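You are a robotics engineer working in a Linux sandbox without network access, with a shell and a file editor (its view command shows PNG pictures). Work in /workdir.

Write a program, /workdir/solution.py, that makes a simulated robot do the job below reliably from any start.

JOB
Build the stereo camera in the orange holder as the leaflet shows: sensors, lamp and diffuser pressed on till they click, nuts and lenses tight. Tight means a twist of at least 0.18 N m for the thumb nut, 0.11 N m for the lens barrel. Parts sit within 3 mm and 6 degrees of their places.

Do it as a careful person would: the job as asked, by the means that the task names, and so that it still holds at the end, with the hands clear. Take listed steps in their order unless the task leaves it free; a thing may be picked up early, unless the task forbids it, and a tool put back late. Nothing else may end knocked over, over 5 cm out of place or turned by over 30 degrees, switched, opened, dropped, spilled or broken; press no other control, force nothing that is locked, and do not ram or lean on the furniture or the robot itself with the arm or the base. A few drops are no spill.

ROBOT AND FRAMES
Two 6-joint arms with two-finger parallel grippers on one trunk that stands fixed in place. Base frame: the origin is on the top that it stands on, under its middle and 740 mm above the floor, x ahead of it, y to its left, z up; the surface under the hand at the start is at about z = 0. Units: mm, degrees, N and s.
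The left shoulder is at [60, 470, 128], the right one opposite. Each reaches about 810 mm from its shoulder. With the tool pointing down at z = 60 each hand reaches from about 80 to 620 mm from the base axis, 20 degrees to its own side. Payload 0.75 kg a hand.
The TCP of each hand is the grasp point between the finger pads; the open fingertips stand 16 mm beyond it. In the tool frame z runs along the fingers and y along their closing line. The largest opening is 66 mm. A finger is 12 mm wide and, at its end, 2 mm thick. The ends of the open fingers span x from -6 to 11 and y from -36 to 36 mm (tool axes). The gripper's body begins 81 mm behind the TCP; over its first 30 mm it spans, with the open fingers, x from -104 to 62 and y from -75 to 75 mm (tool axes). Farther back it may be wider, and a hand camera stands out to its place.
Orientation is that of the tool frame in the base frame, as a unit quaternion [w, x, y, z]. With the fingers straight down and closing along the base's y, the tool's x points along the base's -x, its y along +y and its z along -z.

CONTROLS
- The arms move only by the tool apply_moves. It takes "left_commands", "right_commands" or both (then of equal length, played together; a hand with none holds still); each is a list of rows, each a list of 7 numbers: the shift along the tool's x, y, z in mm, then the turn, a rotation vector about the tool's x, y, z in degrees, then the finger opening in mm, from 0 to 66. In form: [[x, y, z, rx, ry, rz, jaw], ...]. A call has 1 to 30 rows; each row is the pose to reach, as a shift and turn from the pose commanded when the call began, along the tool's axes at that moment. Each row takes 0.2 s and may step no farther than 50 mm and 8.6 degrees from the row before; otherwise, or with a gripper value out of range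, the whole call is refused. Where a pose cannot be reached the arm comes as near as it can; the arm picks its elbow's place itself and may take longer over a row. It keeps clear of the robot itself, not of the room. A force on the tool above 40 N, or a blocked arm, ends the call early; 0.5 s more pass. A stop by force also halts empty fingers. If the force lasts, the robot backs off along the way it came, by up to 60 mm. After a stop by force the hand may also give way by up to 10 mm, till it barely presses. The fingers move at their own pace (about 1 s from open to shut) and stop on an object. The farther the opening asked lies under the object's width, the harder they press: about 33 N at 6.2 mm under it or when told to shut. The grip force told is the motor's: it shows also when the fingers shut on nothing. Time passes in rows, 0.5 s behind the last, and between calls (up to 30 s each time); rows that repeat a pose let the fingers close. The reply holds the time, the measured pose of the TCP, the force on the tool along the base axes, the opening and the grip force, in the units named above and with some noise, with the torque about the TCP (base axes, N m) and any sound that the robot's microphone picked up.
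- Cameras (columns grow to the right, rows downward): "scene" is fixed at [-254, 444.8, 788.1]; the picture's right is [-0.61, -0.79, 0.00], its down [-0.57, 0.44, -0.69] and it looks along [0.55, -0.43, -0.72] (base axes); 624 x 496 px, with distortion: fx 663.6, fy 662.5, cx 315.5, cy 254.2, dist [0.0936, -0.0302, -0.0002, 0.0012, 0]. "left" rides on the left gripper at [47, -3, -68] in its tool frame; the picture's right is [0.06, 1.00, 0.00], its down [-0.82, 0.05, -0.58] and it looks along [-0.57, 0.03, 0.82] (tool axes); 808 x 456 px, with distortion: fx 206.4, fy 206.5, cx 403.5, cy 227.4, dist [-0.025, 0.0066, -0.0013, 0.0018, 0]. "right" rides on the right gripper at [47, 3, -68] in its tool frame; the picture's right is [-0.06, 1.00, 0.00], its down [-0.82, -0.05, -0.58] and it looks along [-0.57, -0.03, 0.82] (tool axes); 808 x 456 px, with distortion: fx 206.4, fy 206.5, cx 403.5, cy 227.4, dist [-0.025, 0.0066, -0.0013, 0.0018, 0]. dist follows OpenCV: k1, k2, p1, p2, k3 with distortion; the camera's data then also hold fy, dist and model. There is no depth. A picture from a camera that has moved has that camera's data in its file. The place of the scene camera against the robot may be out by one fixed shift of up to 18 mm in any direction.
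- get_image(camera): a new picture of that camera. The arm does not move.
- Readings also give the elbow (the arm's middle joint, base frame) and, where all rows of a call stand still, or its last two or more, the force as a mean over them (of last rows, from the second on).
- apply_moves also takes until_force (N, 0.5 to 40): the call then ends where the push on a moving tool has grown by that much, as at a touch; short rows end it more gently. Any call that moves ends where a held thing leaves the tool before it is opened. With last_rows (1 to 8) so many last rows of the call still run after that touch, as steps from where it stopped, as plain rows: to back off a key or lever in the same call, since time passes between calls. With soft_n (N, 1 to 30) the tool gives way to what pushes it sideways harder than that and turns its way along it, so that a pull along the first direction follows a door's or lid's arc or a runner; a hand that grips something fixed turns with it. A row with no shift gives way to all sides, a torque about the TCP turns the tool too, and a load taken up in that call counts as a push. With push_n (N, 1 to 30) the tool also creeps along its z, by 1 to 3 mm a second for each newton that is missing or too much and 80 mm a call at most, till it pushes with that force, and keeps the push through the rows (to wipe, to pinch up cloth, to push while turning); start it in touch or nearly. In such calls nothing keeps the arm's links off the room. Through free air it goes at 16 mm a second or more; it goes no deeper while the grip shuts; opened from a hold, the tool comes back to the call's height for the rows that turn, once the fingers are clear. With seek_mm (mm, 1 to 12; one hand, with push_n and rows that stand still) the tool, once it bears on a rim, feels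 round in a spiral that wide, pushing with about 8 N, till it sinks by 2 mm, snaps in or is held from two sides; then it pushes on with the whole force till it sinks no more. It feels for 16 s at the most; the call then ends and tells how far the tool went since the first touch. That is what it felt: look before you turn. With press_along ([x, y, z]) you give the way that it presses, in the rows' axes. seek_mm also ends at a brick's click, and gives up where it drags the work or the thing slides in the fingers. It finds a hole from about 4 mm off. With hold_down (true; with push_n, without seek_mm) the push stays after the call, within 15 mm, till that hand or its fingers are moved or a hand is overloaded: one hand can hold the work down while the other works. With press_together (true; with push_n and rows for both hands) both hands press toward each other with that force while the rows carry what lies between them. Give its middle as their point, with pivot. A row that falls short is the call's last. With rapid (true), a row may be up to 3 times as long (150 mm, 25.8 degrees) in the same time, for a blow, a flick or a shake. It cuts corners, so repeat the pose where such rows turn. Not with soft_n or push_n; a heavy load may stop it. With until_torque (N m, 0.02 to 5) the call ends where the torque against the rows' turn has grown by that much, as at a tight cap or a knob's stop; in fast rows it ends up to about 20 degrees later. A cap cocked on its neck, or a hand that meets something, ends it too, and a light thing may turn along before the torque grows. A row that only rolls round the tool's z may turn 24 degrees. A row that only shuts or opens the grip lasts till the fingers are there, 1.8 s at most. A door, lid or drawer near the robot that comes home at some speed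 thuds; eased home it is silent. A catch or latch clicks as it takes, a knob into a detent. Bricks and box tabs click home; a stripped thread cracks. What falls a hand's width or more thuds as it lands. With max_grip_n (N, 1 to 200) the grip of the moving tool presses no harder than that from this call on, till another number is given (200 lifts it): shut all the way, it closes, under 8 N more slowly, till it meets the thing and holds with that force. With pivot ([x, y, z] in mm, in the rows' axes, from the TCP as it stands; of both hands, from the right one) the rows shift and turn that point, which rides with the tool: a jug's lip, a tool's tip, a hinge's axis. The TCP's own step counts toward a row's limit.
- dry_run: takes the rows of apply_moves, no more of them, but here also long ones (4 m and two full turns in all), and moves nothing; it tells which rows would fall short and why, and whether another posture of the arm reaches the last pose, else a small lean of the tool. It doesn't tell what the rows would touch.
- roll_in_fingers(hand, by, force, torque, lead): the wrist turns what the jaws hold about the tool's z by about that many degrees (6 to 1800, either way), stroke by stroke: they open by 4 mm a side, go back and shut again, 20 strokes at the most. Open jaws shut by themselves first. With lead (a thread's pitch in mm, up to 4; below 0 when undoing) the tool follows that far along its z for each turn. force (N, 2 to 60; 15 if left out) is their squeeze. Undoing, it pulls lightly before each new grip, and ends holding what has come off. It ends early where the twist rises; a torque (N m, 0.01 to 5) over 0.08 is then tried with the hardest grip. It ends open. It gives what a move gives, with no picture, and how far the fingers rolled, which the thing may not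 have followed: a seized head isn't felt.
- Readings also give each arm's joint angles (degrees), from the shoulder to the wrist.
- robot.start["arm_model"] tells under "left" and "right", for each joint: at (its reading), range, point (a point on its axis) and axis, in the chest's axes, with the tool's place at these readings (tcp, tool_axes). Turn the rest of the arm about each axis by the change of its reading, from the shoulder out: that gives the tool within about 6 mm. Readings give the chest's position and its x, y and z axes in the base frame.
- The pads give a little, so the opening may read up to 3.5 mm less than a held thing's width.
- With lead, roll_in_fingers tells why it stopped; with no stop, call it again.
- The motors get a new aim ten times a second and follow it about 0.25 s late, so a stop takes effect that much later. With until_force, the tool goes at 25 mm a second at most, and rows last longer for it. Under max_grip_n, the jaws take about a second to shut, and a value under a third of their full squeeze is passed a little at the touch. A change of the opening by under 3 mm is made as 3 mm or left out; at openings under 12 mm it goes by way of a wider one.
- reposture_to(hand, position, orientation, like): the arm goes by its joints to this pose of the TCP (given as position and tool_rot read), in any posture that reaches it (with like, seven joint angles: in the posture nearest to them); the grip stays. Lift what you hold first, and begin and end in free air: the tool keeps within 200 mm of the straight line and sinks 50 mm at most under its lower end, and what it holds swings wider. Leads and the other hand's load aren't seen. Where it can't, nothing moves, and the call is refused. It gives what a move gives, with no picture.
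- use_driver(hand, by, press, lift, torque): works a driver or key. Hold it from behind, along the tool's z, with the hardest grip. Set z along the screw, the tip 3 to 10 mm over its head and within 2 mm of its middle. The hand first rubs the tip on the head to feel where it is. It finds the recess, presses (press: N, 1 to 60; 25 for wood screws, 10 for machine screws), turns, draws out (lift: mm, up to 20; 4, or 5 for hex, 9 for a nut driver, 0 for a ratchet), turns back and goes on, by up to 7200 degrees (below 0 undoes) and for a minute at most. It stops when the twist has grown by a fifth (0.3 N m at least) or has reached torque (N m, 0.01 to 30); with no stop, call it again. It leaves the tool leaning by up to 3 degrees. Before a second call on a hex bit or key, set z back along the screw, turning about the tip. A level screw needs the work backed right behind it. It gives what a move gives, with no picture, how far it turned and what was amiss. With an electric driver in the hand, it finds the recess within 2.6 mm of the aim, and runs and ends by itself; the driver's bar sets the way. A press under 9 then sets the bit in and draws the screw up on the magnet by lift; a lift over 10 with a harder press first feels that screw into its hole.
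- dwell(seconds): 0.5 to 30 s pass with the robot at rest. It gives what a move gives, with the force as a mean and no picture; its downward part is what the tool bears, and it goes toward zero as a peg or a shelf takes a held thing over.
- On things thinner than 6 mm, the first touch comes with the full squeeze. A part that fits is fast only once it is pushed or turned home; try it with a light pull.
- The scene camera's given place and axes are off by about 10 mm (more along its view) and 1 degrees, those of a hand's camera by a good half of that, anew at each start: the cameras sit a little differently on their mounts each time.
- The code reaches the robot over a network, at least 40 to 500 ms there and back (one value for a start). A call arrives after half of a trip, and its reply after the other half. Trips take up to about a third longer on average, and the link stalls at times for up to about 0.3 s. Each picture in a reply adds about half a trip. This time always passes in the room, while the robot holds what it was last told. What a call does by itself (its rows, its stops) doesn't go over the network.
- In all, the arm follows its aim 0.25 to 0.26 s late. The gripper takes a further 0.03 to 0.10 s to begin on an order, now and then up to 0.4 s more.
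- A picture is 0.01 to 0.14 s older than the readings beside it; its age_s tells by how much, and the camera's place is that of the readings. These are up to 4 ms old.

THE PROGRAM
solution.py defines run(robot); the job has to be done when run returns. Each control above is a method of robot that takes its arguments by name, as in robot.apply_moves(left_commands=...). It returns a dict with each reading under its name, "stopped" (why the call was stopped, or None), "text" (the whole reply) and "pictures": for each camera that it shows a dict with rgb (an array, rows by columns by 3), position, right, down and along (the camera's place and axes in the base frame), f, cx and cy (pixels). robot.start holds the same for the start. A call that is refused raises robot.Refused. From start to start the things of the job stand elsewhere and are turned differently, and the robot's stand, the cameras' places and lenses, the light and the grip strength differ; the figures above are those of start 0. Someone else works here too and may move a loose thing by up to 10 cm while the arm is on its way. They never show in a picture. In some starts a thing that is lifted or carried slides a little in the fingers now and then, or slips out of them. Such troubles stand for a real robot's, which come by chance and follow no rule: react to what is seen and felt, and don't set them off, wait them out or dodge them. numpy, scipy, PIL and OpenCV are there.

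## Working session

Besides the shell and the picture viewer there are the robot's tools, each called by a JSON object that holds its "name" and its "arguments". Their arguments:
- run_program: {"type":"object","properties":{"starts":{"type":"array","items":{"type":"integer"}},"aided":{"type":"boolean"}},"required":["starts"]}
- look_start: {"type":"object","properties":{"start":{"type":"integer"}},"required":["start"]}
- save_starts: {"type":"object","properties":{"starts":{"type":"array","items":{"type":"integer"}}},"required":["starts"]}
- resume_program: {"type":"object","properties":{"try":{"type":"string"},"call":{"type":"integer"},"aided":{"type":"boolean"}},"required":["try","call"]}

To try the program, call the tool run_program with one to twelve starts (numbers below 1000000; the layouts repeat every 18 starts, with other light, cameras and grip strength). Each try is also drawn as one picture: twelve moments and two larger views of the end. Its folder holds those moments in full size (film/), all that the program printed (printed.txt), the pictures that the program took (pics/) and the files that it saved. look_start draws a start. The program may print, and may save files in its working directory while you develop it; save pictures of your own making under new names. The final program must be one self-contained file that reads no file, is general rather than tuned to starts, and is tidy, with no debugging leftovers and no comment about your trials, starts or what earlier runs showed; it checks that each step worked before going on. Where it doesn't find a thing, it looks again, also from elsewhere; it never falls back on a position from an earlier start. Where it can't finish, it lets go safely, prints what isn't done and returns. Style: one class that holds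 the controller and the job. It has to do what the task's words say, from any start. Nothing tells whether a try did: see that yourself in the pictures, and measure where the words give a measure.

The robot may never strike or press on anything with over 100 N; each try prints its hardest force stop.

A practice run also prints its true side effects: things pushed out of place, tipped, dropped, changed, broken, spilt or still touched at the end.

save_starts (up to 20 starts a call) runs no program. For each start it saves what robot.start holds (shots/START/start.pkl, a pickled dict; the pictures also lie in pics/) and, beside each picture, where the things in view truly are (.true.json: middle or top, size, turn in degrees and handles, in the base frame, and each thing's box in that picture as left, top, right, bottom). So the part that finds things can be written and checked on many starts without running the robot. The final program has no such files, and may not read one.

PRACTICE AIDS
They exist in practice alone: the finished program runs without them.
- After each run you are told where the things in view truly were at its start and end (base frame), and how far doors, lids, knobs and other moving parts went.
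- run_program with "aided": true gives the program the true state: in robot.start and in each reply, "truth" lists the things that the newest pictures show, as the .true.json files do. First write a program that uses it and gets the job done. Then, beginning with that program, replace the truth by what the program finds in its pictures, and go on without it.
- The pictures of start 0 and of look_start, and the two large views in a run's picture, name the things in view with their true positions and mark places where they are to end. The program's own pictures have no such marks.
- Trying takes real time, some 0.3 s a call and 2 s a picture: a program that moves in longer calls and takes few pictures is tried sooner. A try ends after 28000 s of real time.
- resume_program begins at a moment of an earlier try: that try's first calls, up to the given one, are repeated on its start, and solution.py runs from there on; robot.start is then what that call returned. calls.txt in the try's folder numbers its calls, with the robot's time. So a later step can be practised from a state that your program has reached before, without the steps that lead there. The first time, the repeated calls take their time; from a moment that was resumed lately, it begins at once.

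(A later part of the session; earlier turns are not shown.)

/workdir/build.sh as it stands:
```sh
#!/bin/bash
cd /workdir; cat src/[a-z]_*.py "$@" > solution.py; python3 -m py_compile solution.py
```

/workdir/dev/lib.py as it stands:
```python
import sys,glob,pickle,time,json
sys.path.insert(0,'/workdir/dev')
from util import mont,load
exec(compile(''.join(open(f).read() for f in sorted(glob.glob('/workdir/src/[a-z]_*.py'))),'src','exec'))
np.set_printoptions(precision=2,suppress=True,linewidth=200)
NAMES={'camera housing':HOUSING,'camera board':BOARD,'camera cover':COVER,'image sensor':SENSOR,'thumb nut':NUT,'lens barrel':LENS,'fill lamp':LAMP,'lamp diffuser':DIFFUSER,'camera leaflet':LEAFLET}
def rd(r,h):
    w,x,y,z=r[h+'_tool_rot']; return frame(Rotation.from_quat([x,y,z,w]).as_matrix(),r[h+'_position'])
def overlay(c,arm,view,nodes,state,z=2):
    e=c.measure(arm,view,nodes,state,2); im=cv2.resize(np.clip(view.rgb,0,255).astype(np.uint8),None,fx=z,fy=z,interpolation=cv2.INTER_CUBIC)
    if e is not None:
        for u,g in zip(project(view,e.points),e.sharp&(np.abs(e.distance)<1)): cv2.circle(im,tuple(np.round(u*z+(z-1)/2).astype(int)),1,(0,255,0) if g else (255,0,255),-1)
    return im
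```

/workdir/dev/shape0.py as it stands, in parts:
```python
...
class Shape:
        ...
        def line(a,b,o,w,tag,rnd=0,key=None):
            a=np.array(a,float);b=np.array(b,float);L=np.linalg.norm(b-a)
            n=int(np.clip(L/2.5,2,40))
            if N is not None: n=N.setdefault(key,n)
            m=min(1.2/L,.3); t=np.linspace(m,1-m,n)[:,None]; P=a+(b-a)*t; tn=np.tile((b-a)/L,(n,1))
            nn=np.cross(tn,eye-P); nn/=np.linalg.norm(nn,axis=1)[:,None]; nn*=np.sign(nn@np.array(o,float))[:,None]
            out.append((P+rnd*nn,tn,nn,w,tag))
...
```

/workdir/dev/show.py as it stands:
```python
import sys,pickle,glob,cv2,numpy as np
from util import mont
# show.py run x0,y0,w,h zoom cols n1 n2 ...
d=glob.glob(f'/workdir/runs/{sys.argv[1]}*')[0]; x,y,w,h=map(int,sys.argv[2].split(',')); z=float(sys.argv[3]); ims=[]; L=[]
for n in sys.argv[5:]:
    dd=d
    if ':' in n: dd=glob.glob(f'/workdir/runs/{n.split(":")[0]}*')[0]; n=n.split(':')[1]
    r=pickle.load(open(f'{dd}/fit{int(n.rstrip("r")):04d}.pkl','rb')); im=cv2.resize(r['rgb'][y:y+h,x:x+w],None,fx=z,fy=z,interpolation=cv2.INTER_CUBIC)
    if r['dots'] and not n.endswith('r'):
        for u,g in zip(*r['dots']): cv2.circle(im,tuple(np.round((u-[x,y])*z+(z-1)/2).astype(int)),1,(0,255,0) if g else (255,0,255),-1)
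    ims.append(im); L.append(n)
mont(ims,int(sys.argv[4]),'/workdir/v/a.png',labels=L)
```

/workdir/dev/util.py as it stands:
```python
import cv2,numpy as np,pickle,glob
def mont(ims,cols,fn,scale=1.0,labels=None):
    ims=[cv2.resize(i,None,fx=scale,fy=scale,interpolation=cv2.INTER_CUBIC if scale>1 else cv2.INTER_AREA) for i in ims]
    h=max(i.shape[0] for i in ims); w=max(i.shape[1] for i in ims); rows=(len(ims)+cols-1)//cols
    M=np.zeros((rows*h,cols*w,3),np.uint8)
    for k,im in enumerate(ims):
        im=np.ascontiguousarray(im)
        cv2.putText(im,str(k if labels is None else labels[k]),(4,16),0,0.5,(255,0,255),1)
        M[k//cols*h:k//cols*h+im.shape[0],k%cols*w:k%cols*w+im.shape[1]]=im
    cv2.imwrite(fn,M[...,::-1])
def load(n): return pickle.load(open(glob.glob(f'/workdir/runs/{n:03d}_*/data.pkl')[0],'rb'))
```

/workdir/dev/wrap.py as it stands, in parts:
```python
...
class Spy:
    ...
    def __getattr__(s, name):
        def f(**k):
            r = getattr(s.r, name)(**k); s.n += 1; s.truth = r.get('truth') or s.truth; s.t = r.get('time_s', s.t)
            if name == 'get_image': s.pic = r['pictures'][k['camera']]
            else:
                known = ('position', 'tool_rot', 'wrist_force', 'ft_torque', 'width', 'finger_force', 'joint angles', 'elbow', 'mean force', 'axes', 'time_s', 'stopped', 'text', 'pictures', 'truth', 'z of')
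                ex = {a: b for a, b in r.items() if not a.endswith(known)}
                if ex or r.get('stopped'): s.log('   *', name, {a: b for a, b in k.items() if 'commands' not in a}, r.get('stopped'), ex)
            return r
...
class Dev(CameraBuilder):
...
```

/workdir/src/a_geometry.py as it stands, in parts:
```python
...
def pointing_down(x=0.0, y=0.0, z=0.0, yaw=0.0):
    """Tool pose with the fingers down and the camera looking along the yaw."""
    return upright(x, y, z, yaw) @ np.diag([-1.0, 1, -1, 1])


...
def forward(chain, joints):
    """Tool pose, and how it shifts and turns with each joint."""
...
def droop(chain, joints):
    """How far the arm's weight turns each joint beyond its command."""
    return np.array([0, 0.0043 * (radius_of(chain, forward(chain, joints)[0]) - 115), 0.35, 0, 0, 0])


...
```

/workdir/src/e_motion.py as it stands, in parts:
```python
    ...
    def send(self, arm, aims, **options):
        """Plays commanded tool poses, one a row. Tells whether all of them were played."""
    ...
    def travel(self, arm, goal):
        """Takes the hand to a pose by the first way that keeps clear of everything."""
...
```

```bash
cd /workdir && sed -n '/MARK placed housing/,$p' runs/011_start0/log.txt; echo; sed -n '/MARK placed housing/,$p' runs/011_start1/log.txt | cut -c1-260
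```

```text
39 88s MARK placed housing
40 93s travel l [310. 229. 170.] gap [ 0.2  0.   1.5  0.  -0.  -0.1] -> True 
41 93s   fit l d [-0.   0.  -0.1  0.   0.   0. ] boar:0.94
41 93s inspect l board [311.9 211.4   0.   -0.    0.  124.6] -> True 
42 98s travel l [312. 211.  46.] gap [ 0.8 -0.8  1.6 -0.2 -0.3 -0. ] -> True 
43 98s   fit l d [-0.2  0.3 -0.4  0.1 -0.1 -0.3] hold:0.78 hous:0.75 boar:0.93
44 101s nudge l [313. 213.  46.] gap [ 0.2  0.4 -0.5  0.2 -0.  -0.1] -> True F[ 2. -1. -1.] w38.1 g0.1
48 110s nudge l [313. 213.  21.] gap [ 0.  -0.5  0.6 -0.1 -0.  -0. ] -> True F[ 1.  0. -2.] w38.1 g0.0
50 114s pick l board [ -0.   -0.6  19.9  -0.1  -0.1 -90. ] -> True F[ 3. -2.  0.] w22.9 g32.9
51 114s   fit l d [-0.2  0.1 -0.1  0.   0.  -0. ] hold:0.84 hous:0.56 boar:0.96
52 120s travel l [343. -19. 100.] gap [ 1.3  0.2 -7.9  0.7  0.4  0.2] -> True 
53 120s   fit l d [-0.  -0.3  0.  -0.3 -0.   0.1] hold:1.00 hous:0.22 boar:0.96
53 120s high misfit [-3.07  0.6  70.77 -0.31  0.72 -0.06] F[ 4. -6.  3.] w22.9 g33.1
55 123s   fit l d [-0.1 -0.1  0.  -0.1 -0.   0. ] hold:0.94 hous:0.05 boar:0.66
55 123s low misfit [ 0.03  0.6  43.39  0.18 -0.16 -0.08] F[-5.  9. -4.] w22.9 g33.0
59 132s nudge l [343. -18.  79.] gap [ 1.  -0.4 -1.2 -0.2 -0.2 -0. ] -> False F[-3.  5. -2.] w22.9 g32.7
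59 132s nudged misfit [-0.81  0.81 43.18  0.18 -0.15  0.04] F[-3.  5. -2.] w22.9 g32.7
59 132s MARK hover board
60 135s entered misfit [-0.07 -0.24 26.97  0.09 -0.46  0.08] F[  8. -15.   1.] w22.9 g33.7
61 135s   fit l d [-0.1 -0.  -0.1 -0.  -0.   0. ] hold:0.87 hous:0.48 boar:0.77
62 140s down misfit [-1.   -0.93  6.39 -0.28  0.4   0.11] F[  6. -11.   9.] w22.9 g33.5
64 143s borne misfit [-0.79 -0.73  6.4  -0.29  0.42  0.11] F[ 2. -3.  3.] w22.9 g33.1
65 143s   fit l d [ 0.   0.1 -0.2  0.1  0.1 -0. ] hold:0.85 hous:0.36 boar:0.54
65 143s seen misfit [-0.72 -0.77  6.42 -0.28  0.37  0.11] F[ 2. -3.  3.] w22.9 g33.1
65 143s [([341.0, -20.0, 32.0], [24.0, 39.0], -90.0, 0)]
68 148s   fit l d [-0.2  0.2 -0.2  0.1  0.1 -0. ] hold:0.96 hous:0.60 boar:0.73
68 148s free misfit [-0.1  -2.    3.59  0.05 -1.77  0.41] F[ 2. -2.  1.] w35.8 g0.0
68 148s [([341.0, -20.0, 32.0], [24.0, 39.0], -90.0, 0)]
68 148s MARK placed board
69 152s travel l [429. 134. 115.] gap [ 1.1  0.2 -1.8  0.3 -0.   0.3] -> True 
70 152s   fit l d [ 0.  -0.1 -0.   0.  -0.   0.1] hold:0.99 hous:0.72 boar:0.79 sens:0.97
70 152s inspect l sensor [414.8 131.6  -0.   -0.   -0.   36.7] -> True 
71 157s travel l [415. 132.  44.] gap [-0.3 -0.4  2.   0.  -0.2  0.3] -> True 
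72 157s   fit l d [-0.1 -0.5 -0.1 -0.  -0.   0.1] hold:1.00 hous:0.75 boar:0.08 sens:1.00
72 157s nudge l [414. 132.  45.] gap [-0.4 -0.1  2.1  0.  -0.2  0.7] -> True F[ 2. -2. -1.] w35.8 g0.0
78 170s nudge l [414. 132.  20.] gap [ 0.3 -0.4  2.5 -0.3 -0.2 -0.2] -> False F[ 3. -3. -1.] w35.8 g0.0
80 175s pick l sensor [414.5 131.5   0.   -0.   -0.   37.3] -> False F[-2.  3. -0.] w35.8 g0.1

41 78s MARK placed housing
42 83s travel l [346. 389. 170.] gap [ 0.9 -1.4 -0.3 -0.1 -0.2  0.1] -> True 
43 83s   fit l d [-0.3 -0.   0.1 -0.   0.1 -0.1] hold:0.89 hous:0.83 boar:0.89
43 83s inspect l board [345.8 404.2  -0.   -0.    0.  117.7] -> True 
44 90s travel l [346. 404.  45.] gap [-0.4 -0.2  0.9  0.  -0.   0.3] -> True 
45 90s   fit l d [-0.6 -0.1 -0.2 -0.1 -0.  -0. ] hold:0.81 boar:0.88
45 90s nudge l [346. 404.  46.] gap [ 0.2 -0.2  1.1  0.1 -0.   0.3] -> True F[ 1. -0. -2.] w37.6 g0.0
47 94s nudge l [346. 404.  21.] gap [ 0.6 -0.3  0.1 -0.1 -0.1 -0.1] -> True F[-4.  1. -4.] w37.6 g0.0
49 98s pick l board [  0.    0.2  20.6   0.    0.  -90. ] -> True F[ 3. -1. -0.] w23.0 g25.1
50 98s   fit l d [-0.1 -0.1  0.  -0.   0.  -0. ] hold:0.73 boar:0.99
51 102s travel l [345. 128. 101.] gap [-0.8 -1.3 -0.5  0.  -0.1 -0.3] -> True 
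52 102s   fit l d [ 0.1 -0.1 -0.5 -0.  -0.1 -0. ] hold:1.00 hous:0.86 boar:1.00
52 102s high misfit [ 1.29 -0.79 62.64  0.12 -0.07  0.28] F[-2.  1. -2.] w23.0 g24.6
54 105s   fit l d [ 0.  -0.  -0.2  0.  -0.  -0. ] hold:0.98 hous:0.93 boar:0.99
54 105s low misfit [ 0.81  0.58 42.44  0.26 -0.09  0.03] F[-2.  2. -3.] w23.0 g24.7
58 112s nudge l [346. 128.  80.] gap [ 0.5  0.4  0.   0.1 -0.  -0. ] -> False F[-1.  0. -3.] w23.0 g25.5
58 112s nudged misfit [-0.17  0.59 41.97  0.02  0.11  0.01] F[-1.  0. -3.] w23.0 g25.5
58 112s MARK hover board
59 114s entered misfit [ 0.4  -0.57 34.18 -0.34 -0.01 -0.34] F[ 2. -3.  2.] w23.0 g25.0
60 114s   fit l d [ 0.1  0.  -0.1  0.  -0.  -0. ] hold:0.88 hous:0.73 boar:0.58
61 119s down misfit [-0.96 -1.45  5.69 -0.37  0.5   0.  ] F[-3.  3.  5.] w23.0 g25.0
63 121s borne misfit [-0.86 -1.45  5.57 -0.4   0.53  0.  ] F[ 1. -1.  3.] w23.0 g25.4
64 121s   fit l d [-0.  -0.  -0.2  0.1 -0.1  0. ] hold:0.77 hous:0.51 boar:0.93
64 121s seen misfit [-0.96 -1.28  5.65 -0.49  0.33 -0.01] F[ 1. -1.  3.] w23.0 g25.4
64 121s [([341.0, 129.0, 32.0], [24.0, 39.0], -90.0, 0)]
67 125s   fit l d [ 0.  -0.1 -0.2 -0.1 -0.1 -0. ] hold:0.97 hous:0.58 boar:0.74
67 125s free misfit [-0.2  -2.34  2.89  0.15 -1.05  0.66] F[0. 1. 0.] w35.9 g0.1
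67 125s [([341.0, 129.0, 32.0], [24.0, 39.0], -90.0, 0)]
67 125s MARK placed board
69 135s travel l [531. 529. 115.] gap [ 0.4  0.1  0.6  0.1 -0.2  0.3] -> True 
70 135s   fit l d [-0. -0.  0. -0.  0.  0.] sens:1.00
70 135s inspect l sensor [517.5 520.5  -0.    0.   -0.   27.4] -> True 
71 137s travel l [518. 520.  44.] gap [-0.1  0.   0.9 -0.1 -0.   0.3] -> True 
72 137s   fit l d [ 0.  0. -0. -0.  0. -0.] sens:1.00
72 137s nudge l [517. 520.  45.] gap [-0.6 -0.1  0.9 -0.1 -0.   0.4] -> True F[-1. -1. -2.] w35.9 g0.0
74 141s nudge l [517. 520.  20.] gap [-0.2 -0.3  0.4 -0.1 -0.   0.2] -> True F[-0.  0. -2.] w35.9 g0.1
76 145s pick l sensor [ 0.5  0.  19.2  0.  -0.1 -0. ] -> True F[ 1. -0. -0.] w21.3 g25.0
77 145s   fit l d [ 0. -0. -0. -0.  0. -0.] sens:1.00
79 155s travel l [349. 164.  72.] gap [-0.3 -0.7  1.3 -0.2 -0.  -0.2] -> True 
80 155s   fit l d [ 0.1 -0.1 -0.3  0.  -0.   0. ] hold:0.96 hous:0.79 boar:0.89 sens:1.00
80 155s high misfit [-0.91  0.97 25.91  0.39  1.85  0.73] F[-0. -0. -3.] w21.3 g25.3
82 158s   fit l d [0.  0.  0.  0.1 0.  0. ] hold:0.78 hous:0.78 boar:0.88 sens:0.92
82 158s low misfit [-1.58 -0.7   7.94 -0.31  0.34 -0.12] F[-2.  1. -3.] w21.3 g25.3
86 165s nudge l [348. 164.  54.] gap [-0.2  0.3  1.1  0.  -0.1 -0. ] -> True F[ 2. -3. -1.] w21.3 g25.0
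86 165s nudged misfit [ 0.28  0.05  7.9  -0.1  -0.04  0.03] F[ 2. -3. -1.] w21.3 g25.0
86 165s MARK hover sensor
87 167s down misfit [-0.81 -0.07  1.47  0.21  0.08  0.02] F[ 0. -1.  5.] w21.3 g25.0
89 169s borne misfit [-0.93 -0.19  1.46  0.21  0.07  0.02] F[ 1. -2.  5.] w21.3 g25.2
90 171s    * apply_moves {} None {'heard': 'snap'}
91 172s pushed 10 misfit [-1.37 -0.51  0.2   0.24  0.04  0.02] F[ 2. -1.  6.] w21.3 g25.1
93 175s pushed 16 misfit [-1.61 -0.65  0.02  0.31 -0.02  0.02] F[ 2. -2.  4.] w21.3 g25.2
95 178s pushed 22 misfit [-2.95 -1.3  -2.67  0.54  0.12 -0.12] F[ 5. -5.  4.] w21.3 g25.0
96 181s    * apply_moves {} stopped in row 8 (left hand): the force on the tool passed its limit at 45 N (the readings are from after the stop); the commanded pose is now the measured one {'stops so far': '1, the hardest at 45 N', 'stopped in row 8 (left hand)
97 181s    * apply_moves {} None {'stops so far': '1, the hardest at 45 N'}
97 181s pushed 28 misfit [-2.89 -1.29 -2.86  0.78  0.02 -0.17] F[ 2. -2.  4.] w21.3 g25.6
98 181s   fit l d [-0.1 -0.   0.1 -0.   0.   0. ] hold:0.89 hous:0.71 boar:0.16 sens:0.25
98 181s seen misfit [-2.9  -1.3  -2.84  0.78  0.01 -0.18] F[ 2. -2.  4.] w21.3 g25.6
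98 181s [([339.0, 167.0, 33.0], [26.0, 39.0], 0.0, 0), ([277.0, 192.0, 7.0], [0.0, 13.0], -141.0, 0)]
99 183s    * apply_moves {} None {'stops so far': '1, the hardest at 45 N'}
100 186s    * apply_moves {} None {'stops so far': '1, the hardest at 45 N'}
101 186s   fit l d [ 0.1 -0.2 -0.1 -0.1 -0.   0. ] hold:0.99 hous:0.77 boar:0.05 sens:0.93
101 186s free misfit [-1.83 -2.01  0.16  0.19 -0.08  0.09] F[ 1. -2.  0.] w33.2 g0.0
101 186s [([339.0, 167.0, 33.0], [26.0, 39.0], 0.0, 0), ([277.0, 192.0, 7.0], [0.0, 13.0], -141.0, 0)]
101 186s MARK placed sensor
101 186s relay [135.   0.   0.   0.   0.   0.]
102 188s    * reposture_to {'hand': 'left', 'position': [343.07285477606496, 171.80616249823373, 100.28028092717733], 'orientation': [-0.002397985860245839, 0.6997626199901444, 0.7143713910685033, -0.00020236401333332318], 'like': [46.51259078820141, 15.383750
103 192s    * apply_moves {} None {'stops so far': '1, the hardest at 45 N'}
103 192s travel l [230. 400. 190.] gap [ 0.7  1.   1.  -0.1 -0.3  0.1] -> True 
104 197s    * apply_moves {} None {'stops so far': '1, the hardest at 45 N'}
104 197s travel r [255.  66. 115.] gap [ 0.8 -1.1  1.  -0.   0.   0.1] -> True 
105 197s   fit r d [-0.4 -1.2 -1.8  0.3 -0.1  0.1] hold:1.00 hous:0.88 boar:0.16 sens:1.00
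105 197s inspect r sensor [283.2 190.3  -0.    0.   -0.   39.5] -> True 
105 197s pick r sensor [283.2 190.3  -0.    0.   -0.   39.5] -> False F[ 5. 16.  3.] w65.9 g0.1
```

```bash
cd /workdir
cat > dev/exp9.py <<'E'
def run(robot):
    c=Dev(robot); arm=c.arms[0]; D=[]
    for P in ((380,60,70),(250,250,70)):
        c.travel(arm,pointing_down(*P,0)); q0=arm.joints.copy()
        seq=np.r_[np.arange(0,2.41,.12),np.arange(2.28,-2.41,-.12),np.arange(-2.28,0.6,.12)]
        for d in seq:
            q=q0+d*np.array([.4,1,-.6,.5,.5,.5]); c.send(arm,[forward(arm.chain,q-droop(arm.chain,q0))[0]]); D.append((q-q0,arm.joints-q0,c.reply['left_wrist_force']))
    pickle.dump(D,open('data.pkl','wb'))
E
./build.sh dev/wrap.py dev/exp9.py
```

```text
(no output)
```

{"name": "run_program", "arguments": {"starts": [0,1]}}

```text
start 0: the program ran to its end; ended at 208 s after 173 calls; force stops 0; side effects: none; picture: runs/012_start0/film.png
truly, at the start (base frame, mm): camera housing middle [132.0, 188.0, 24.0], turned -130.0 degrees; camera board middle [311.0, 212.0, 8.0], turned -56.0 degrees; camera cover middle [376.0, -246.0, 15.0], turned -85.0 degrees; image sensor middle [412.0, 130.0, 7.0], turned 37.0 degrees; thumb nut middle [227.0, -75.0, 6.0], turned -1.0 degrees; lens barrel middle [178.0, -365.0, 14.0], turned 51.0 degrees; image sensor middle [462.0, 266.0, 7.0], turned 33.0 degrees; thumb nut middle [227.0, -468.0, 6.0], turned -120.0 degrees; lens barrel middle [415.0, -78.0, 14.0], turned -175.0 degrees; fill lamp middle [462.0, -1.0, 11.0], turned 164.0 degrees; lamp diffuser middle [206.0, -128.0, 8.0], turned -179.0 degrees; camera leaflet middle [589.0, -20.0, 133.0], turned -90.0 degrees
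truly, at the end (base frame, mm): camera housing middle [132.0, 188.0, 24.0], turned -130.0 degrees; camera board middle [311.0, 212.0, 8.0], turned -56.0 degrees; camera cover middle [376.0, -246.0, 15.0], turned -85.0 degrees; image sensor middle [412.0, 130.0, 7.0], turned 37.0 degrees; thumb nut middle [227.0, -75.0, 6.0], turned -1.0 degrees; lens barrel middle [178.0, -365.0, 14.0], turned 51.0 degrees; image sensor middle [462.0, 266.0, 7.0], turned 33.0 degrees; thumb nut middle [227.0, -468.0, 6.0], turned -120.0 degrees; lens barrel middle [415.0, -78.0, 14.0], turned -175.0 degrees; fill lamp middle [462.0, -1.0, 11.0], turned 164.0 degrees; lamp diffuser middle [206.0, -128.0, 8.0], turned -179.0 degrees; camera leaflet middle [589.0, -20.0, 133.0], turned -90.0 degrees

start 1: the program ran to its end; ended at 156 s after 173 calls; force stops 0; side effects: none; picture: runs/012_start1/film.png
truly, at the start (base frame, mm): camera housing middle [47.0, 264.0, 24.0], turned -12.0 degrees; camera board middle [339.0, 405.0, 8.0], turned -62.0 degrees; camera cover middle [477.0, -189.0, 15.0], turned 112.0 degrees; image sensor middle [510.0, 521.0, 7.0], turned 117.0 degrees; thumb nut middle [275.0, 280.0, 6.0], turned 168.0 degrees; lens barrel middle [259.0, -265.0, 14.0], turned -164.0 degrees; image sensor middle [277.0, 192.0, 7.0], turned -141.0 degrees; thumb nut middle [247.0, 87.0, 6.0], turned -35.0 degrees; lens barrel middle [155.0, 132.0, 14.0], turned -11.0 degrees; fill lamp middle [237.0, -108.0, 11.0], turned -178.0 degrees; lamp diffuser middle [229.0, -26.0, 8.0], turned 26.0 degrees; camera leaflet middle [534.0, 234.0, 133.0], turned -94.0 degrees
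truly, at the end (base frame, mm): camera housing middle [47.0, 264.0, 24.0], turned -12.0 degrees; camera board middle [339.0, 405.0, 8.0], turned -62.0 degrees; camera cover middle [477.0, -189.0, 15.0], turned 112.0 degrees; image sensor middle [510.0, 521.0, 7.0], turned 117.0 degrees; thumb nut middle [275.0, 280.0, 6.0], turned 168.0 degrees; lens barrel middle [259.0, -265.0, 14.0], turned -164.0 degrees; image sensor middle [277.0, 192.0, 7.0], turned -141.0 degrees; thumb nut middle [247.0, 87.0, 6.0], turned -35.0 degrees; lens barrel middle [155.0, 132.0, 14.0], turned -11.0 degrees; fill lamp middle [237.0, -108.0, 11.0], turned -178.0 degrees; lamp diffuser middle [229.0, -26.0, 8.0], turned 26.0 degrees; camera leaflet middle [534.0, 234.0, 133.0], turned -94.0 degrees
```

```bash
cd /workdir/dev && cat > hyst.py <<'E'
from lib import *
ims=[];L=[]
for s in (0,1):
    D=pickle.load(open(f'/workdir/runs/012_start{s}/data.pkl','rb')); n=len(D)//2
    for part in (D[:n],D[n:]):
        C=np.array([d[0] for d in part]); A=np.array([d[1] for d in part])
        for j in range(6):
            im=np.full((250,250,3),255,np.uint8); k=115/np.abs(C[:,j]).max()
            for g in np.arange(-2,2.1,.5): cv2.line(im,(0,int(125-g*k)),(250,int(125-g*k)),(225,225,225)); cv2.line(im,(int(125+g*k),0),(int(125+g*k),250),(225,225,225))
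            pts=np.c_[125+C[:,j]*k,125-A[:,j]*k].round().astype(np.int32); cv2.polylines(im,[pts],False,(0,0,255))
            for p in pts: cv2.circle(im,tuple(p),1,(0,0,0),-1)
            ims.append(im); L.append(f's{s} j{j}')
mont(ims,6,'/workdir/v/a.png',labels=L)
E
python3 hyst.py
```

```text
(no output)
```

View /workdir/v/a.png

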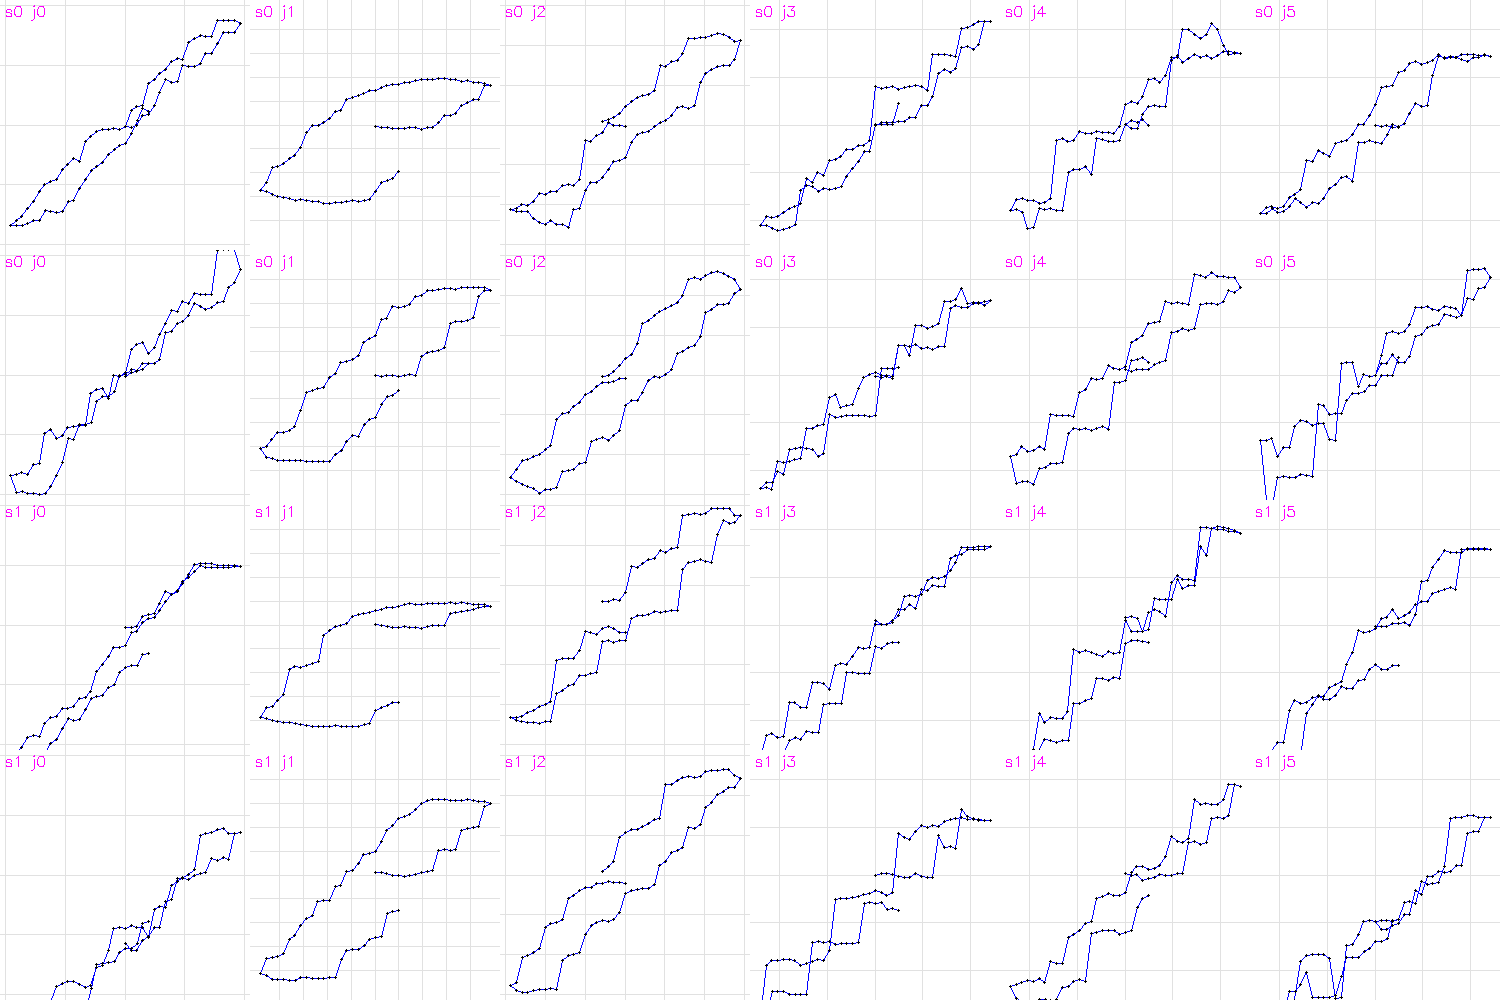

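```bash
cd /workdir && grep -h "^arc\|^ff 6" runs/008_start0/printed.txt runs/008_start21/printed.txt; python3 - <<'E'
import pickle,numpy as np
np.set_printoptions(precision=2,suppress=True,linewidth=200)
for s in (0,21):
    for n,dz,qa,qb,q,sag in pickle.load(open(f'runs/008_start{s}/data.pkl','rb')):
        if n=='arc': print(s,(qb-qa)[1].round(2),q-qb)
E
```

```text
ff 6 | [-0.3 -0.3  1.8  0. ] [ 0.6 -0.1 -0.6 -0. ] [ 0.1 -0.7  1.6 -0.1] q [ 0.05 -0.13 -0.08 -0.05 -0.04 -0.04]
arc 8 | [ 0.1  0.6  1.  -0. ] [-0.3 -0.8  1.9 -0. ] [-0.1  0.1  1.  -0. ] q [ 0.   -0.1  -0.03  0.02  0.11 -0.01]
ff 6 | [-0.8  1.2 -1.9  0. ] [-0.8  0.3 -2.9  0.1] [-0.4 -0.1 -2.2 -0. ] q [-0.01  0.37  0.08  0.15 -0.23 -0.1 ]
arc 8 | [-1.  -0.5 -0.8  0.1] [-0.2  0.6 -2.6 -0. ] [ 0.   0.3 -2.9 -0. ] q [-0.06  0.63 -0.02  0.01 -0.13 -0.09]
ff 6 | [-0.4 -0.8  1.  -0. ] [ 0.9 -0.7  2.1  0. ] [-0.1 -0.4  0.7 -0. ] q [-0.02 -0.04 -0.08  0.15  0.08 -0.08]
arc 8 | [ 0.6 -0.4  2.6  0.1] [ 0.5 -0.2  1.6  0. ] [-0.7 -0.1  2.6  0. ] q [ 0.03 -0.27 -0.03  0.1   0.28  0.  ]
ff 6 | [ 0.6 -0.3 -1.5  0.2] [ 0.3  0.   1.8 -0. ] [ 1.1 -0.7  2.1 -0. ] q [-0.   -0.01 -0.4  -0.13  0.17  0.01]
arc 8 | [ 0.1 -1.   3.7  0. ] [-0.7 -0.5  3.7 -0. ] [ 0.8 -1.2  0.8 -0. ] q [-0.01  0.18 -0.49  0.01  0.15 -0.01]
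ff 6 | [-1.4  2.  -1.6  0. ] [-0.4  0.5 -2.7 -0. ] [-1.4  1.4 -2.1 -0.1] q [ 0.04  0.27  0.18  0.02  0.14 -0.05]
arc 8 | [-0.9  0.4 -2.8  0. ] [-0.6  0.3 -1.8  0. ] [-0.9  0.3 -1.   0. ] q [ 0.07  0.25 -0.03  0.09  0.2   0.06]
ff 6 | [ 0.  -0.7 -0.1 -0. ] [ 0.1 -0.6  2.7 -0. ] [ 0.2 -0.7  1.2  0. ] q [ 0.   -0.11 -0.06  0.11 -0.04 -0.02]
arc 8 | [-0.7 -0.   2.8  0.1] [ 0.2 -0.8  0.9  0. ] [ 0.6 -1.1  1.2  0. ] q [ 0.01 -0.13 -0.03  0.09 -0.24 -0.01]
0 0.87 [-0.   -0.09 -0.02 -0.1   0.2  -0.  ]
0 0.87 [ 0.1  -0.19 -0.03 -0.07 -0.05  0.09]
0 0.87 [ 0.   -0.1  -0.03  0.02  0.11 -0.01]
0 1.69 [ 0.26  0.16  0.01 -0.03 -0.03  0.34]
0 1.68 [ 0.03  0.57 -0.02 -0.11 -0.    0.08]
0 1.66 [-0.06  0.63 -0.02  0.01 -0.13 -0.09]
0 0.92 [-0.02 -0.12 -0.31  0.02  0.31  0.04]
0 0.92 [-0.08 -0.25  0.11  0.15 -0.2  -0.11]
0 0.93 [ 0.03 -0.27 -0.03  0.1   0.28  0.  ]
21 0.87 [ 0.06 -0.38 -0.06 -0.02 -0.08  0.08]
21 0.87 [ 0.04 -0.49  0.15  0.15 -0.04 -0.  ]
21 0.87 [-0.01  0.18 -0.49  0.01  0.15 -0.01]
21 1.69 [ 0.13  0.63 -0.03 -0.05  0.09  0.18]
21 1.68 [ 0.02  0.41 -0.02  0.06  0.07  0.04]
21 1.66 [ 0.07  0.25 -0.03  0.09  0.2   0.06]
21 0.92 [ 0.   -0.32 -0.    0.15  0.28  0.04]
21 0.92 [ 0.04  0.04 -0.25  0.04  0.16  0.07]
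21 0.93 [ 0.01 -0.13 -0.03  0.09 -0.24 -0.01]
```

```bash
cd /workdir/dev && sed -i "s/'truth', 'z of')/'truth', 'z of', 'so far')/" wrap.py && grep -B8 "MARK placed housing" ../runs/011_start0/log.txt | cut -c1-150; python3 show.py 011_start0 104,0,600,330 1.3 2 39 53 55 011_start1:54
```

```text
33 79s down misfit [-1.45 -0.56  9.72 -0.37  0.65  0.  ] F[-5.  8.  2.] w53.4 g32.7
35 82s borne misfit [-1.21 -0.4   9.64 -0.48  0.79 -0.01] F[  6. -13.   6.] w53.4 g32.3
36 82s   fit l d [ 0.2 -0.4 -0.5  0.   0.   0.3] hold:0.98 hous:0.11
36 82s seen misfit [-1.2  -0.4   9.64 -0.48  0.79 -0.01] F[  6. -13.   6.] w53.4 g32.3
36 82s [([339.0, -22.0, 36.0], [8.0, 64.0], -90.0, 3)]
39 88s   fit l d [ 0.2 -0.1 -0.  -0.  -0.   0.2] hold:1.00 hous:0.67
39 88s free misfit [ 0.29  0.24 -0.13 -0.16  0.34 -0.21] F[-0.  1. -2.] w65.9 g0.1
39 88s [([339.0, -22.0, 36.0], [8.0, 64.0], -90.0, 3)]
39 88s MARK placed housing
```

View /workdir/v/a.png

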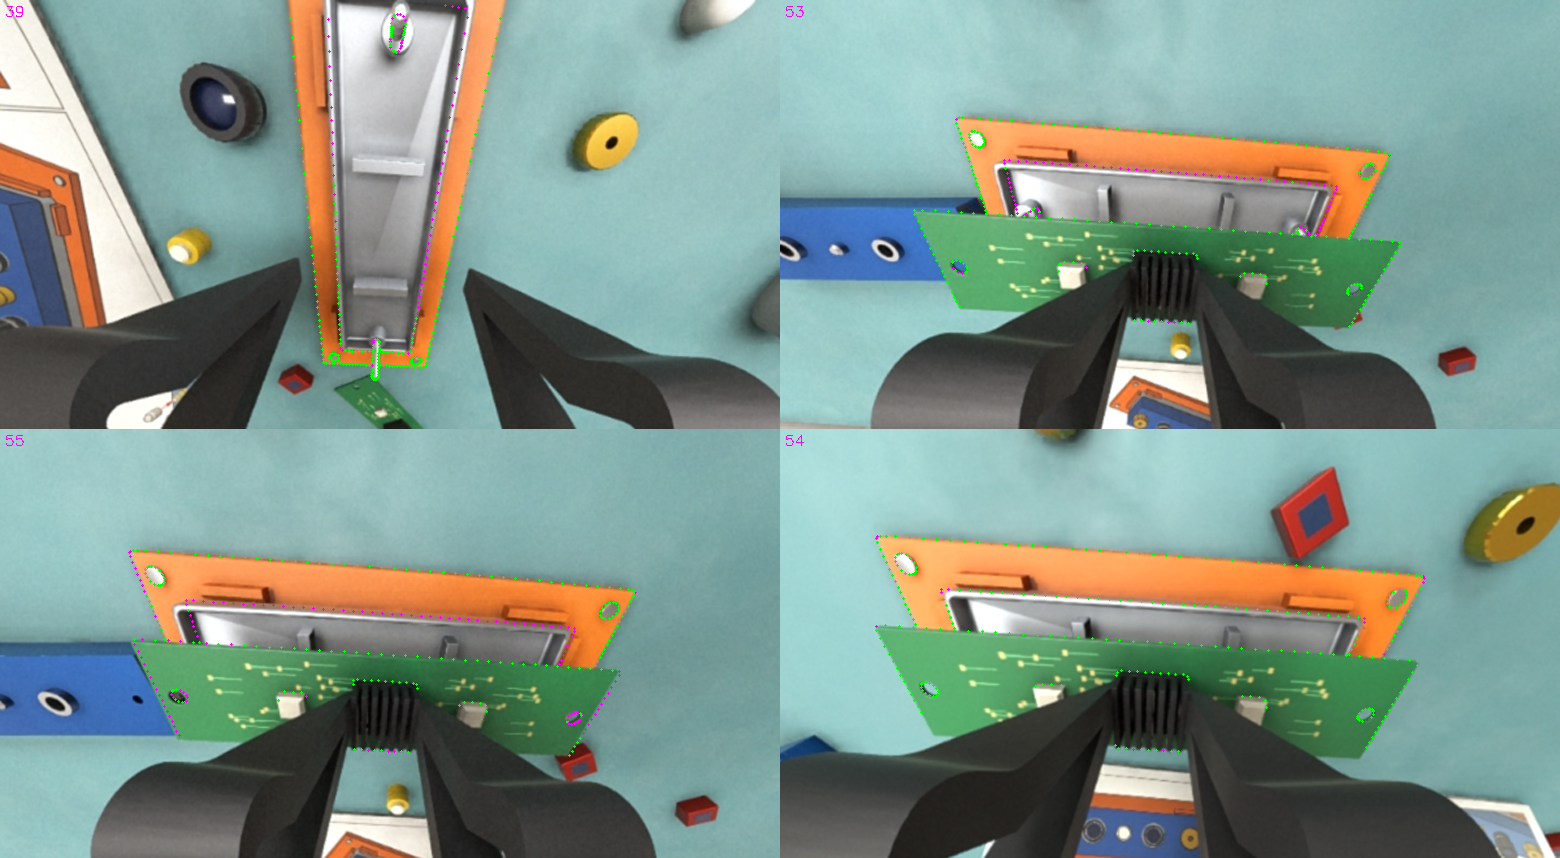

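```bash
cd /workdir/dev && sed -n '/pick l hous/,/MARK placed housing/p' ../runs/011_start0/log.txt | cut -c1-150;  sed -n '/pick l hous/,/MARK placed housing/p' ../runs/011_start1/log.txt | cut -c1-150; python3 show.py 011_start0 250,0,320,400 1.6 3 29 31 36
```

```text
23 58s pick l housing [-0.1  0.  18.8  0.   0.  -0. ] -> True F[-0. -3. -2.] w53.8 g32.0
24 58s   fit l d [ 0.1  0.  -0.1 -0.1 -0.  -0.1] hold:0.87 hous:0.92
25 64s travel l [342. -21.  58.] gap [ 0.7 -0.5  0.5 -0.1  0.   0.2] -> True 
26 64s   fit l d [ 0.1 -0.2 -0.3  0.   0.   0.2] hold:1.00 hous:0.07
26 64s high misfit [ 0.63  0.63 30.55 -0.05 -0.15 -0.13] F[-4.  6. -4.] w53.4 g32.0
28 68s   fit l d [ 0.2 -0.4 -0.6  0.   0.   0.3] hold:1.00 hous:0.11
28 68s low misfit [ 0.66 -0.48 11.64  0.06 -0.02 -0.07] F[ 3. -5. -2.] w53.4 g32.4
32 76s nudge l [342. -21.  37.] gap [-0.4  0.8 -1.1  0.2  0.1  0. ] -> False F[  8. -16.   5.] w53.4 g32.1
32 76s nudged misfit [-0.86 -0.38 11.07 -0.09  0.16 -0.03] F[  8. -16.   5.] w53.4 g32.1
32 76s MARK hover housing
33 79s down misfit [-1.45 -0.56  9.72 -0.37  0.65  0.  ] F[-5.  8.  2.] w53.4 g32.7
35 82s borne misfit [-1.21 -0.4   9.64 -0.48  0.79 -0.01] F[  6. -13.   6.] w53.4 g32.3
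36 82s   fit l d [ 0.2 -0.4 -0.5  0.   0.   0.3] hold:0.98 hous:0.11
36 82s seen misfit [-1.2  -0.4   9.64 -0.48  0.79 -0.01] F[  6. -13.   6.] w53.4 g32.3
36 82s [([339.0, -22.0, 36.0], [8.0, 64.0], -90.0, 3)]
39 88s   fit l d [ 0.2 -0.1 -0.  -0.  -0.   0.2] hold:1.00 hous:0.67
39 88s free misfit [ 0.29  0.24 -0.13 -0.16  0.34 -0.21] F[-0.  1. -2.] w65.9 g0.1
39 88s [([339.0, -22.0, 36.0], [8.0, 64.0], -90.0, 3)]
39 88s MARK placed housing
24 50s pick l housing [  0.3   0.   18.4  -0.1   0.  180. ] -> True F[-1. -3. -1.] w53.8 g24.9
25 50s   fit l d [ 0.  0.  0. -0. -0. -0.] hold:0.85 hous:0.95
27 59s travel l [347. 128.  56.] gap [ 1.  -1.5  0.5 -0.1 -0.  -0.2] -> True 
28 59s   fit l d [ 0.2  0.2  0.1  0.1 -0.  -0. ] hold:1.00 hous:0.74
28 59s high misfit [ 1.57  0.56 30.68  0.11 -0.48  0.04] F[-4.  4. -4.] w53.8 g25.2
30 62s   fit l d [ 0.2 -0.1 -0.5  0.1  0.   0.1] hold:0.95 hous:0.77
30 62s low misfit [ 0.74  0.6   8.06  0.33 -0.53  0.08] F[ 0.  0. -5.] w53.8 g24.7
34 69s nudge l [347. 128.  35.] gap [ 0.3 -0.3 -0.4 -0.1  0.   0.1] -> False F[-1.  2. -2.] w53.8 g24.9
34 69s nudged misfit [ 0.3   0.3  10.35 -0.03 -0.09 -0.05] F[-1.  2. -2.] w53.8 g24.9
34 69s MARK hover housing
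35 71s down misfit [-1.01  0.4   0.58 -0.05  0.45 -0.09] F[-2.  2. -2.] w53.8 g24.3
37 74s borne misfit [-1.01  0.4   0.58 -0.05  0.45 -0.09] F[-0. -0. -2.] w53.8 g24.8
38 74s   fit l d [ 0.   0.1 -0.1  0.1 -0.   0. ] hold:0.95 hous:0.73
38 74s seen misfit [-0.95  0.47  0.59 -0.1   0.33 -0.07] F[-0. -0. -2.] w53.8 g24.8
38 74s [([339.0, 130.0, 32.0], [8.0, 55.0], -90.0, 0)]
41 78s   fit l d [ 0.2 -0.1 -0.  -0.  -0.1  0. ] hold:1.00 hous:0.97
41 78s free misfit [ 0.05  0.52  0.25  0.17 -0.22 -0.04] F[ 4. -4.  2.] w65.7 g0.0
41 78s [([339.0, 130.0, 32.0], [8.0, 55.0], -90.0, 0)]
41 78s MARK placed housingTraceback (most recent call last):
  File "/workdir/dev/show.py", line 8, in <module>
    r=pickle.load(open(f'{dd}/fit{int(n.rstrip("r")):04d}.pkl','rb')); im=cv2.resize(r['rgb'][y:y+h,x:x+w],None,fx=z,fy=z,interpolation=cv2.INTER_CUBIC)
                  ~~~~^^^^^^^^^^^^^^^^^^^^^^^^^^^^^^^^^^^^^^^^^^^^^^
FileNotFoundError: [Errno 2] No such file or directory: '/workdir/runs/011_start0/fit0029.pkl'
```

View /workdir/v/a.png

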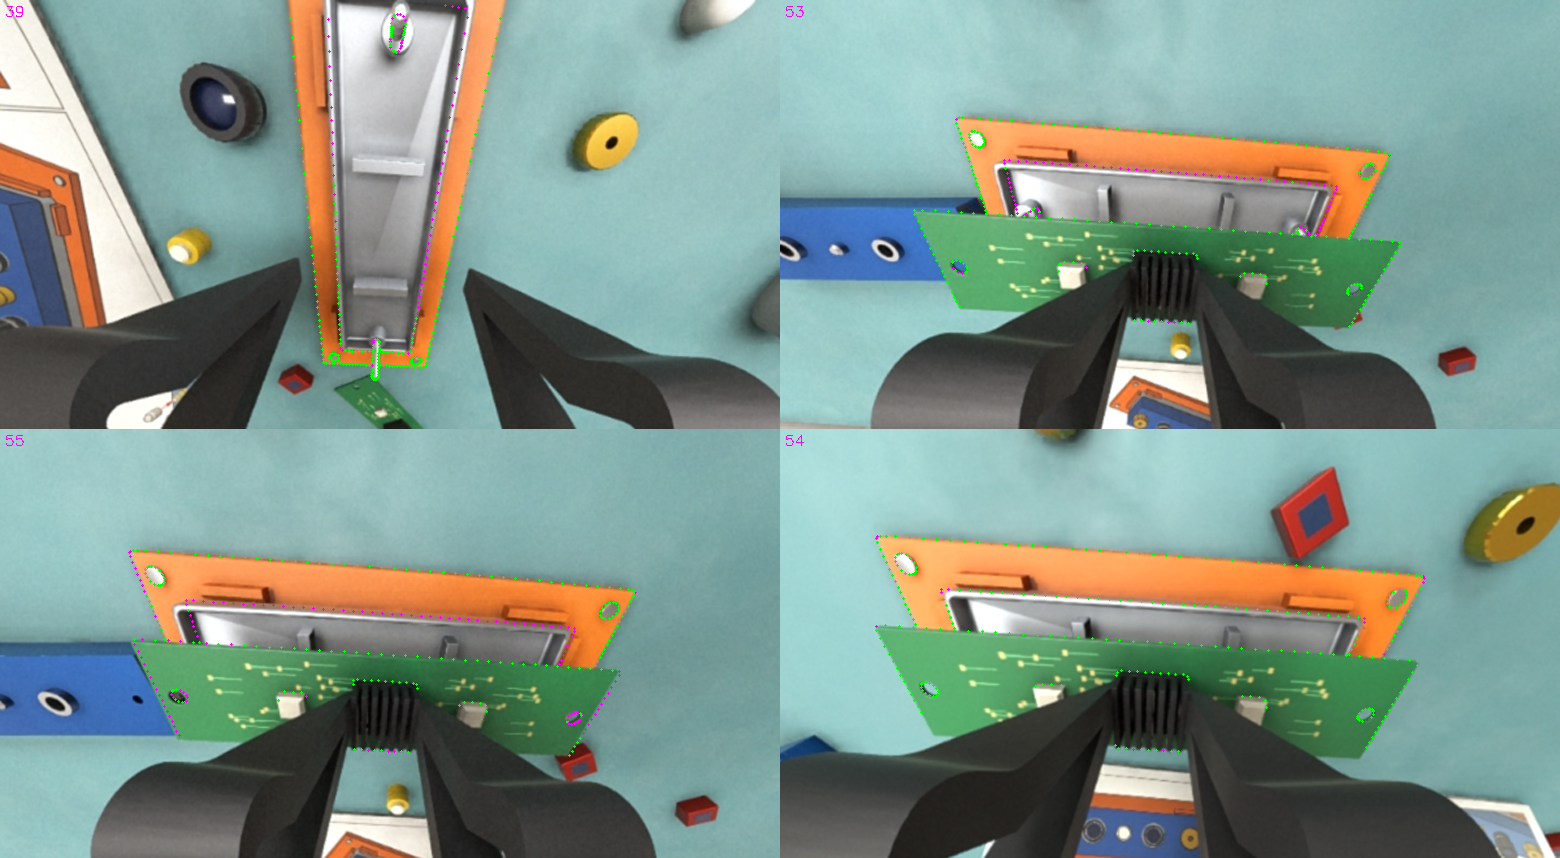

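```bash
cd /workdir/dev && python3 show.py 011_start0 270,0,280,400 1.6 3 24 26 36
```

```text
(no output)
```

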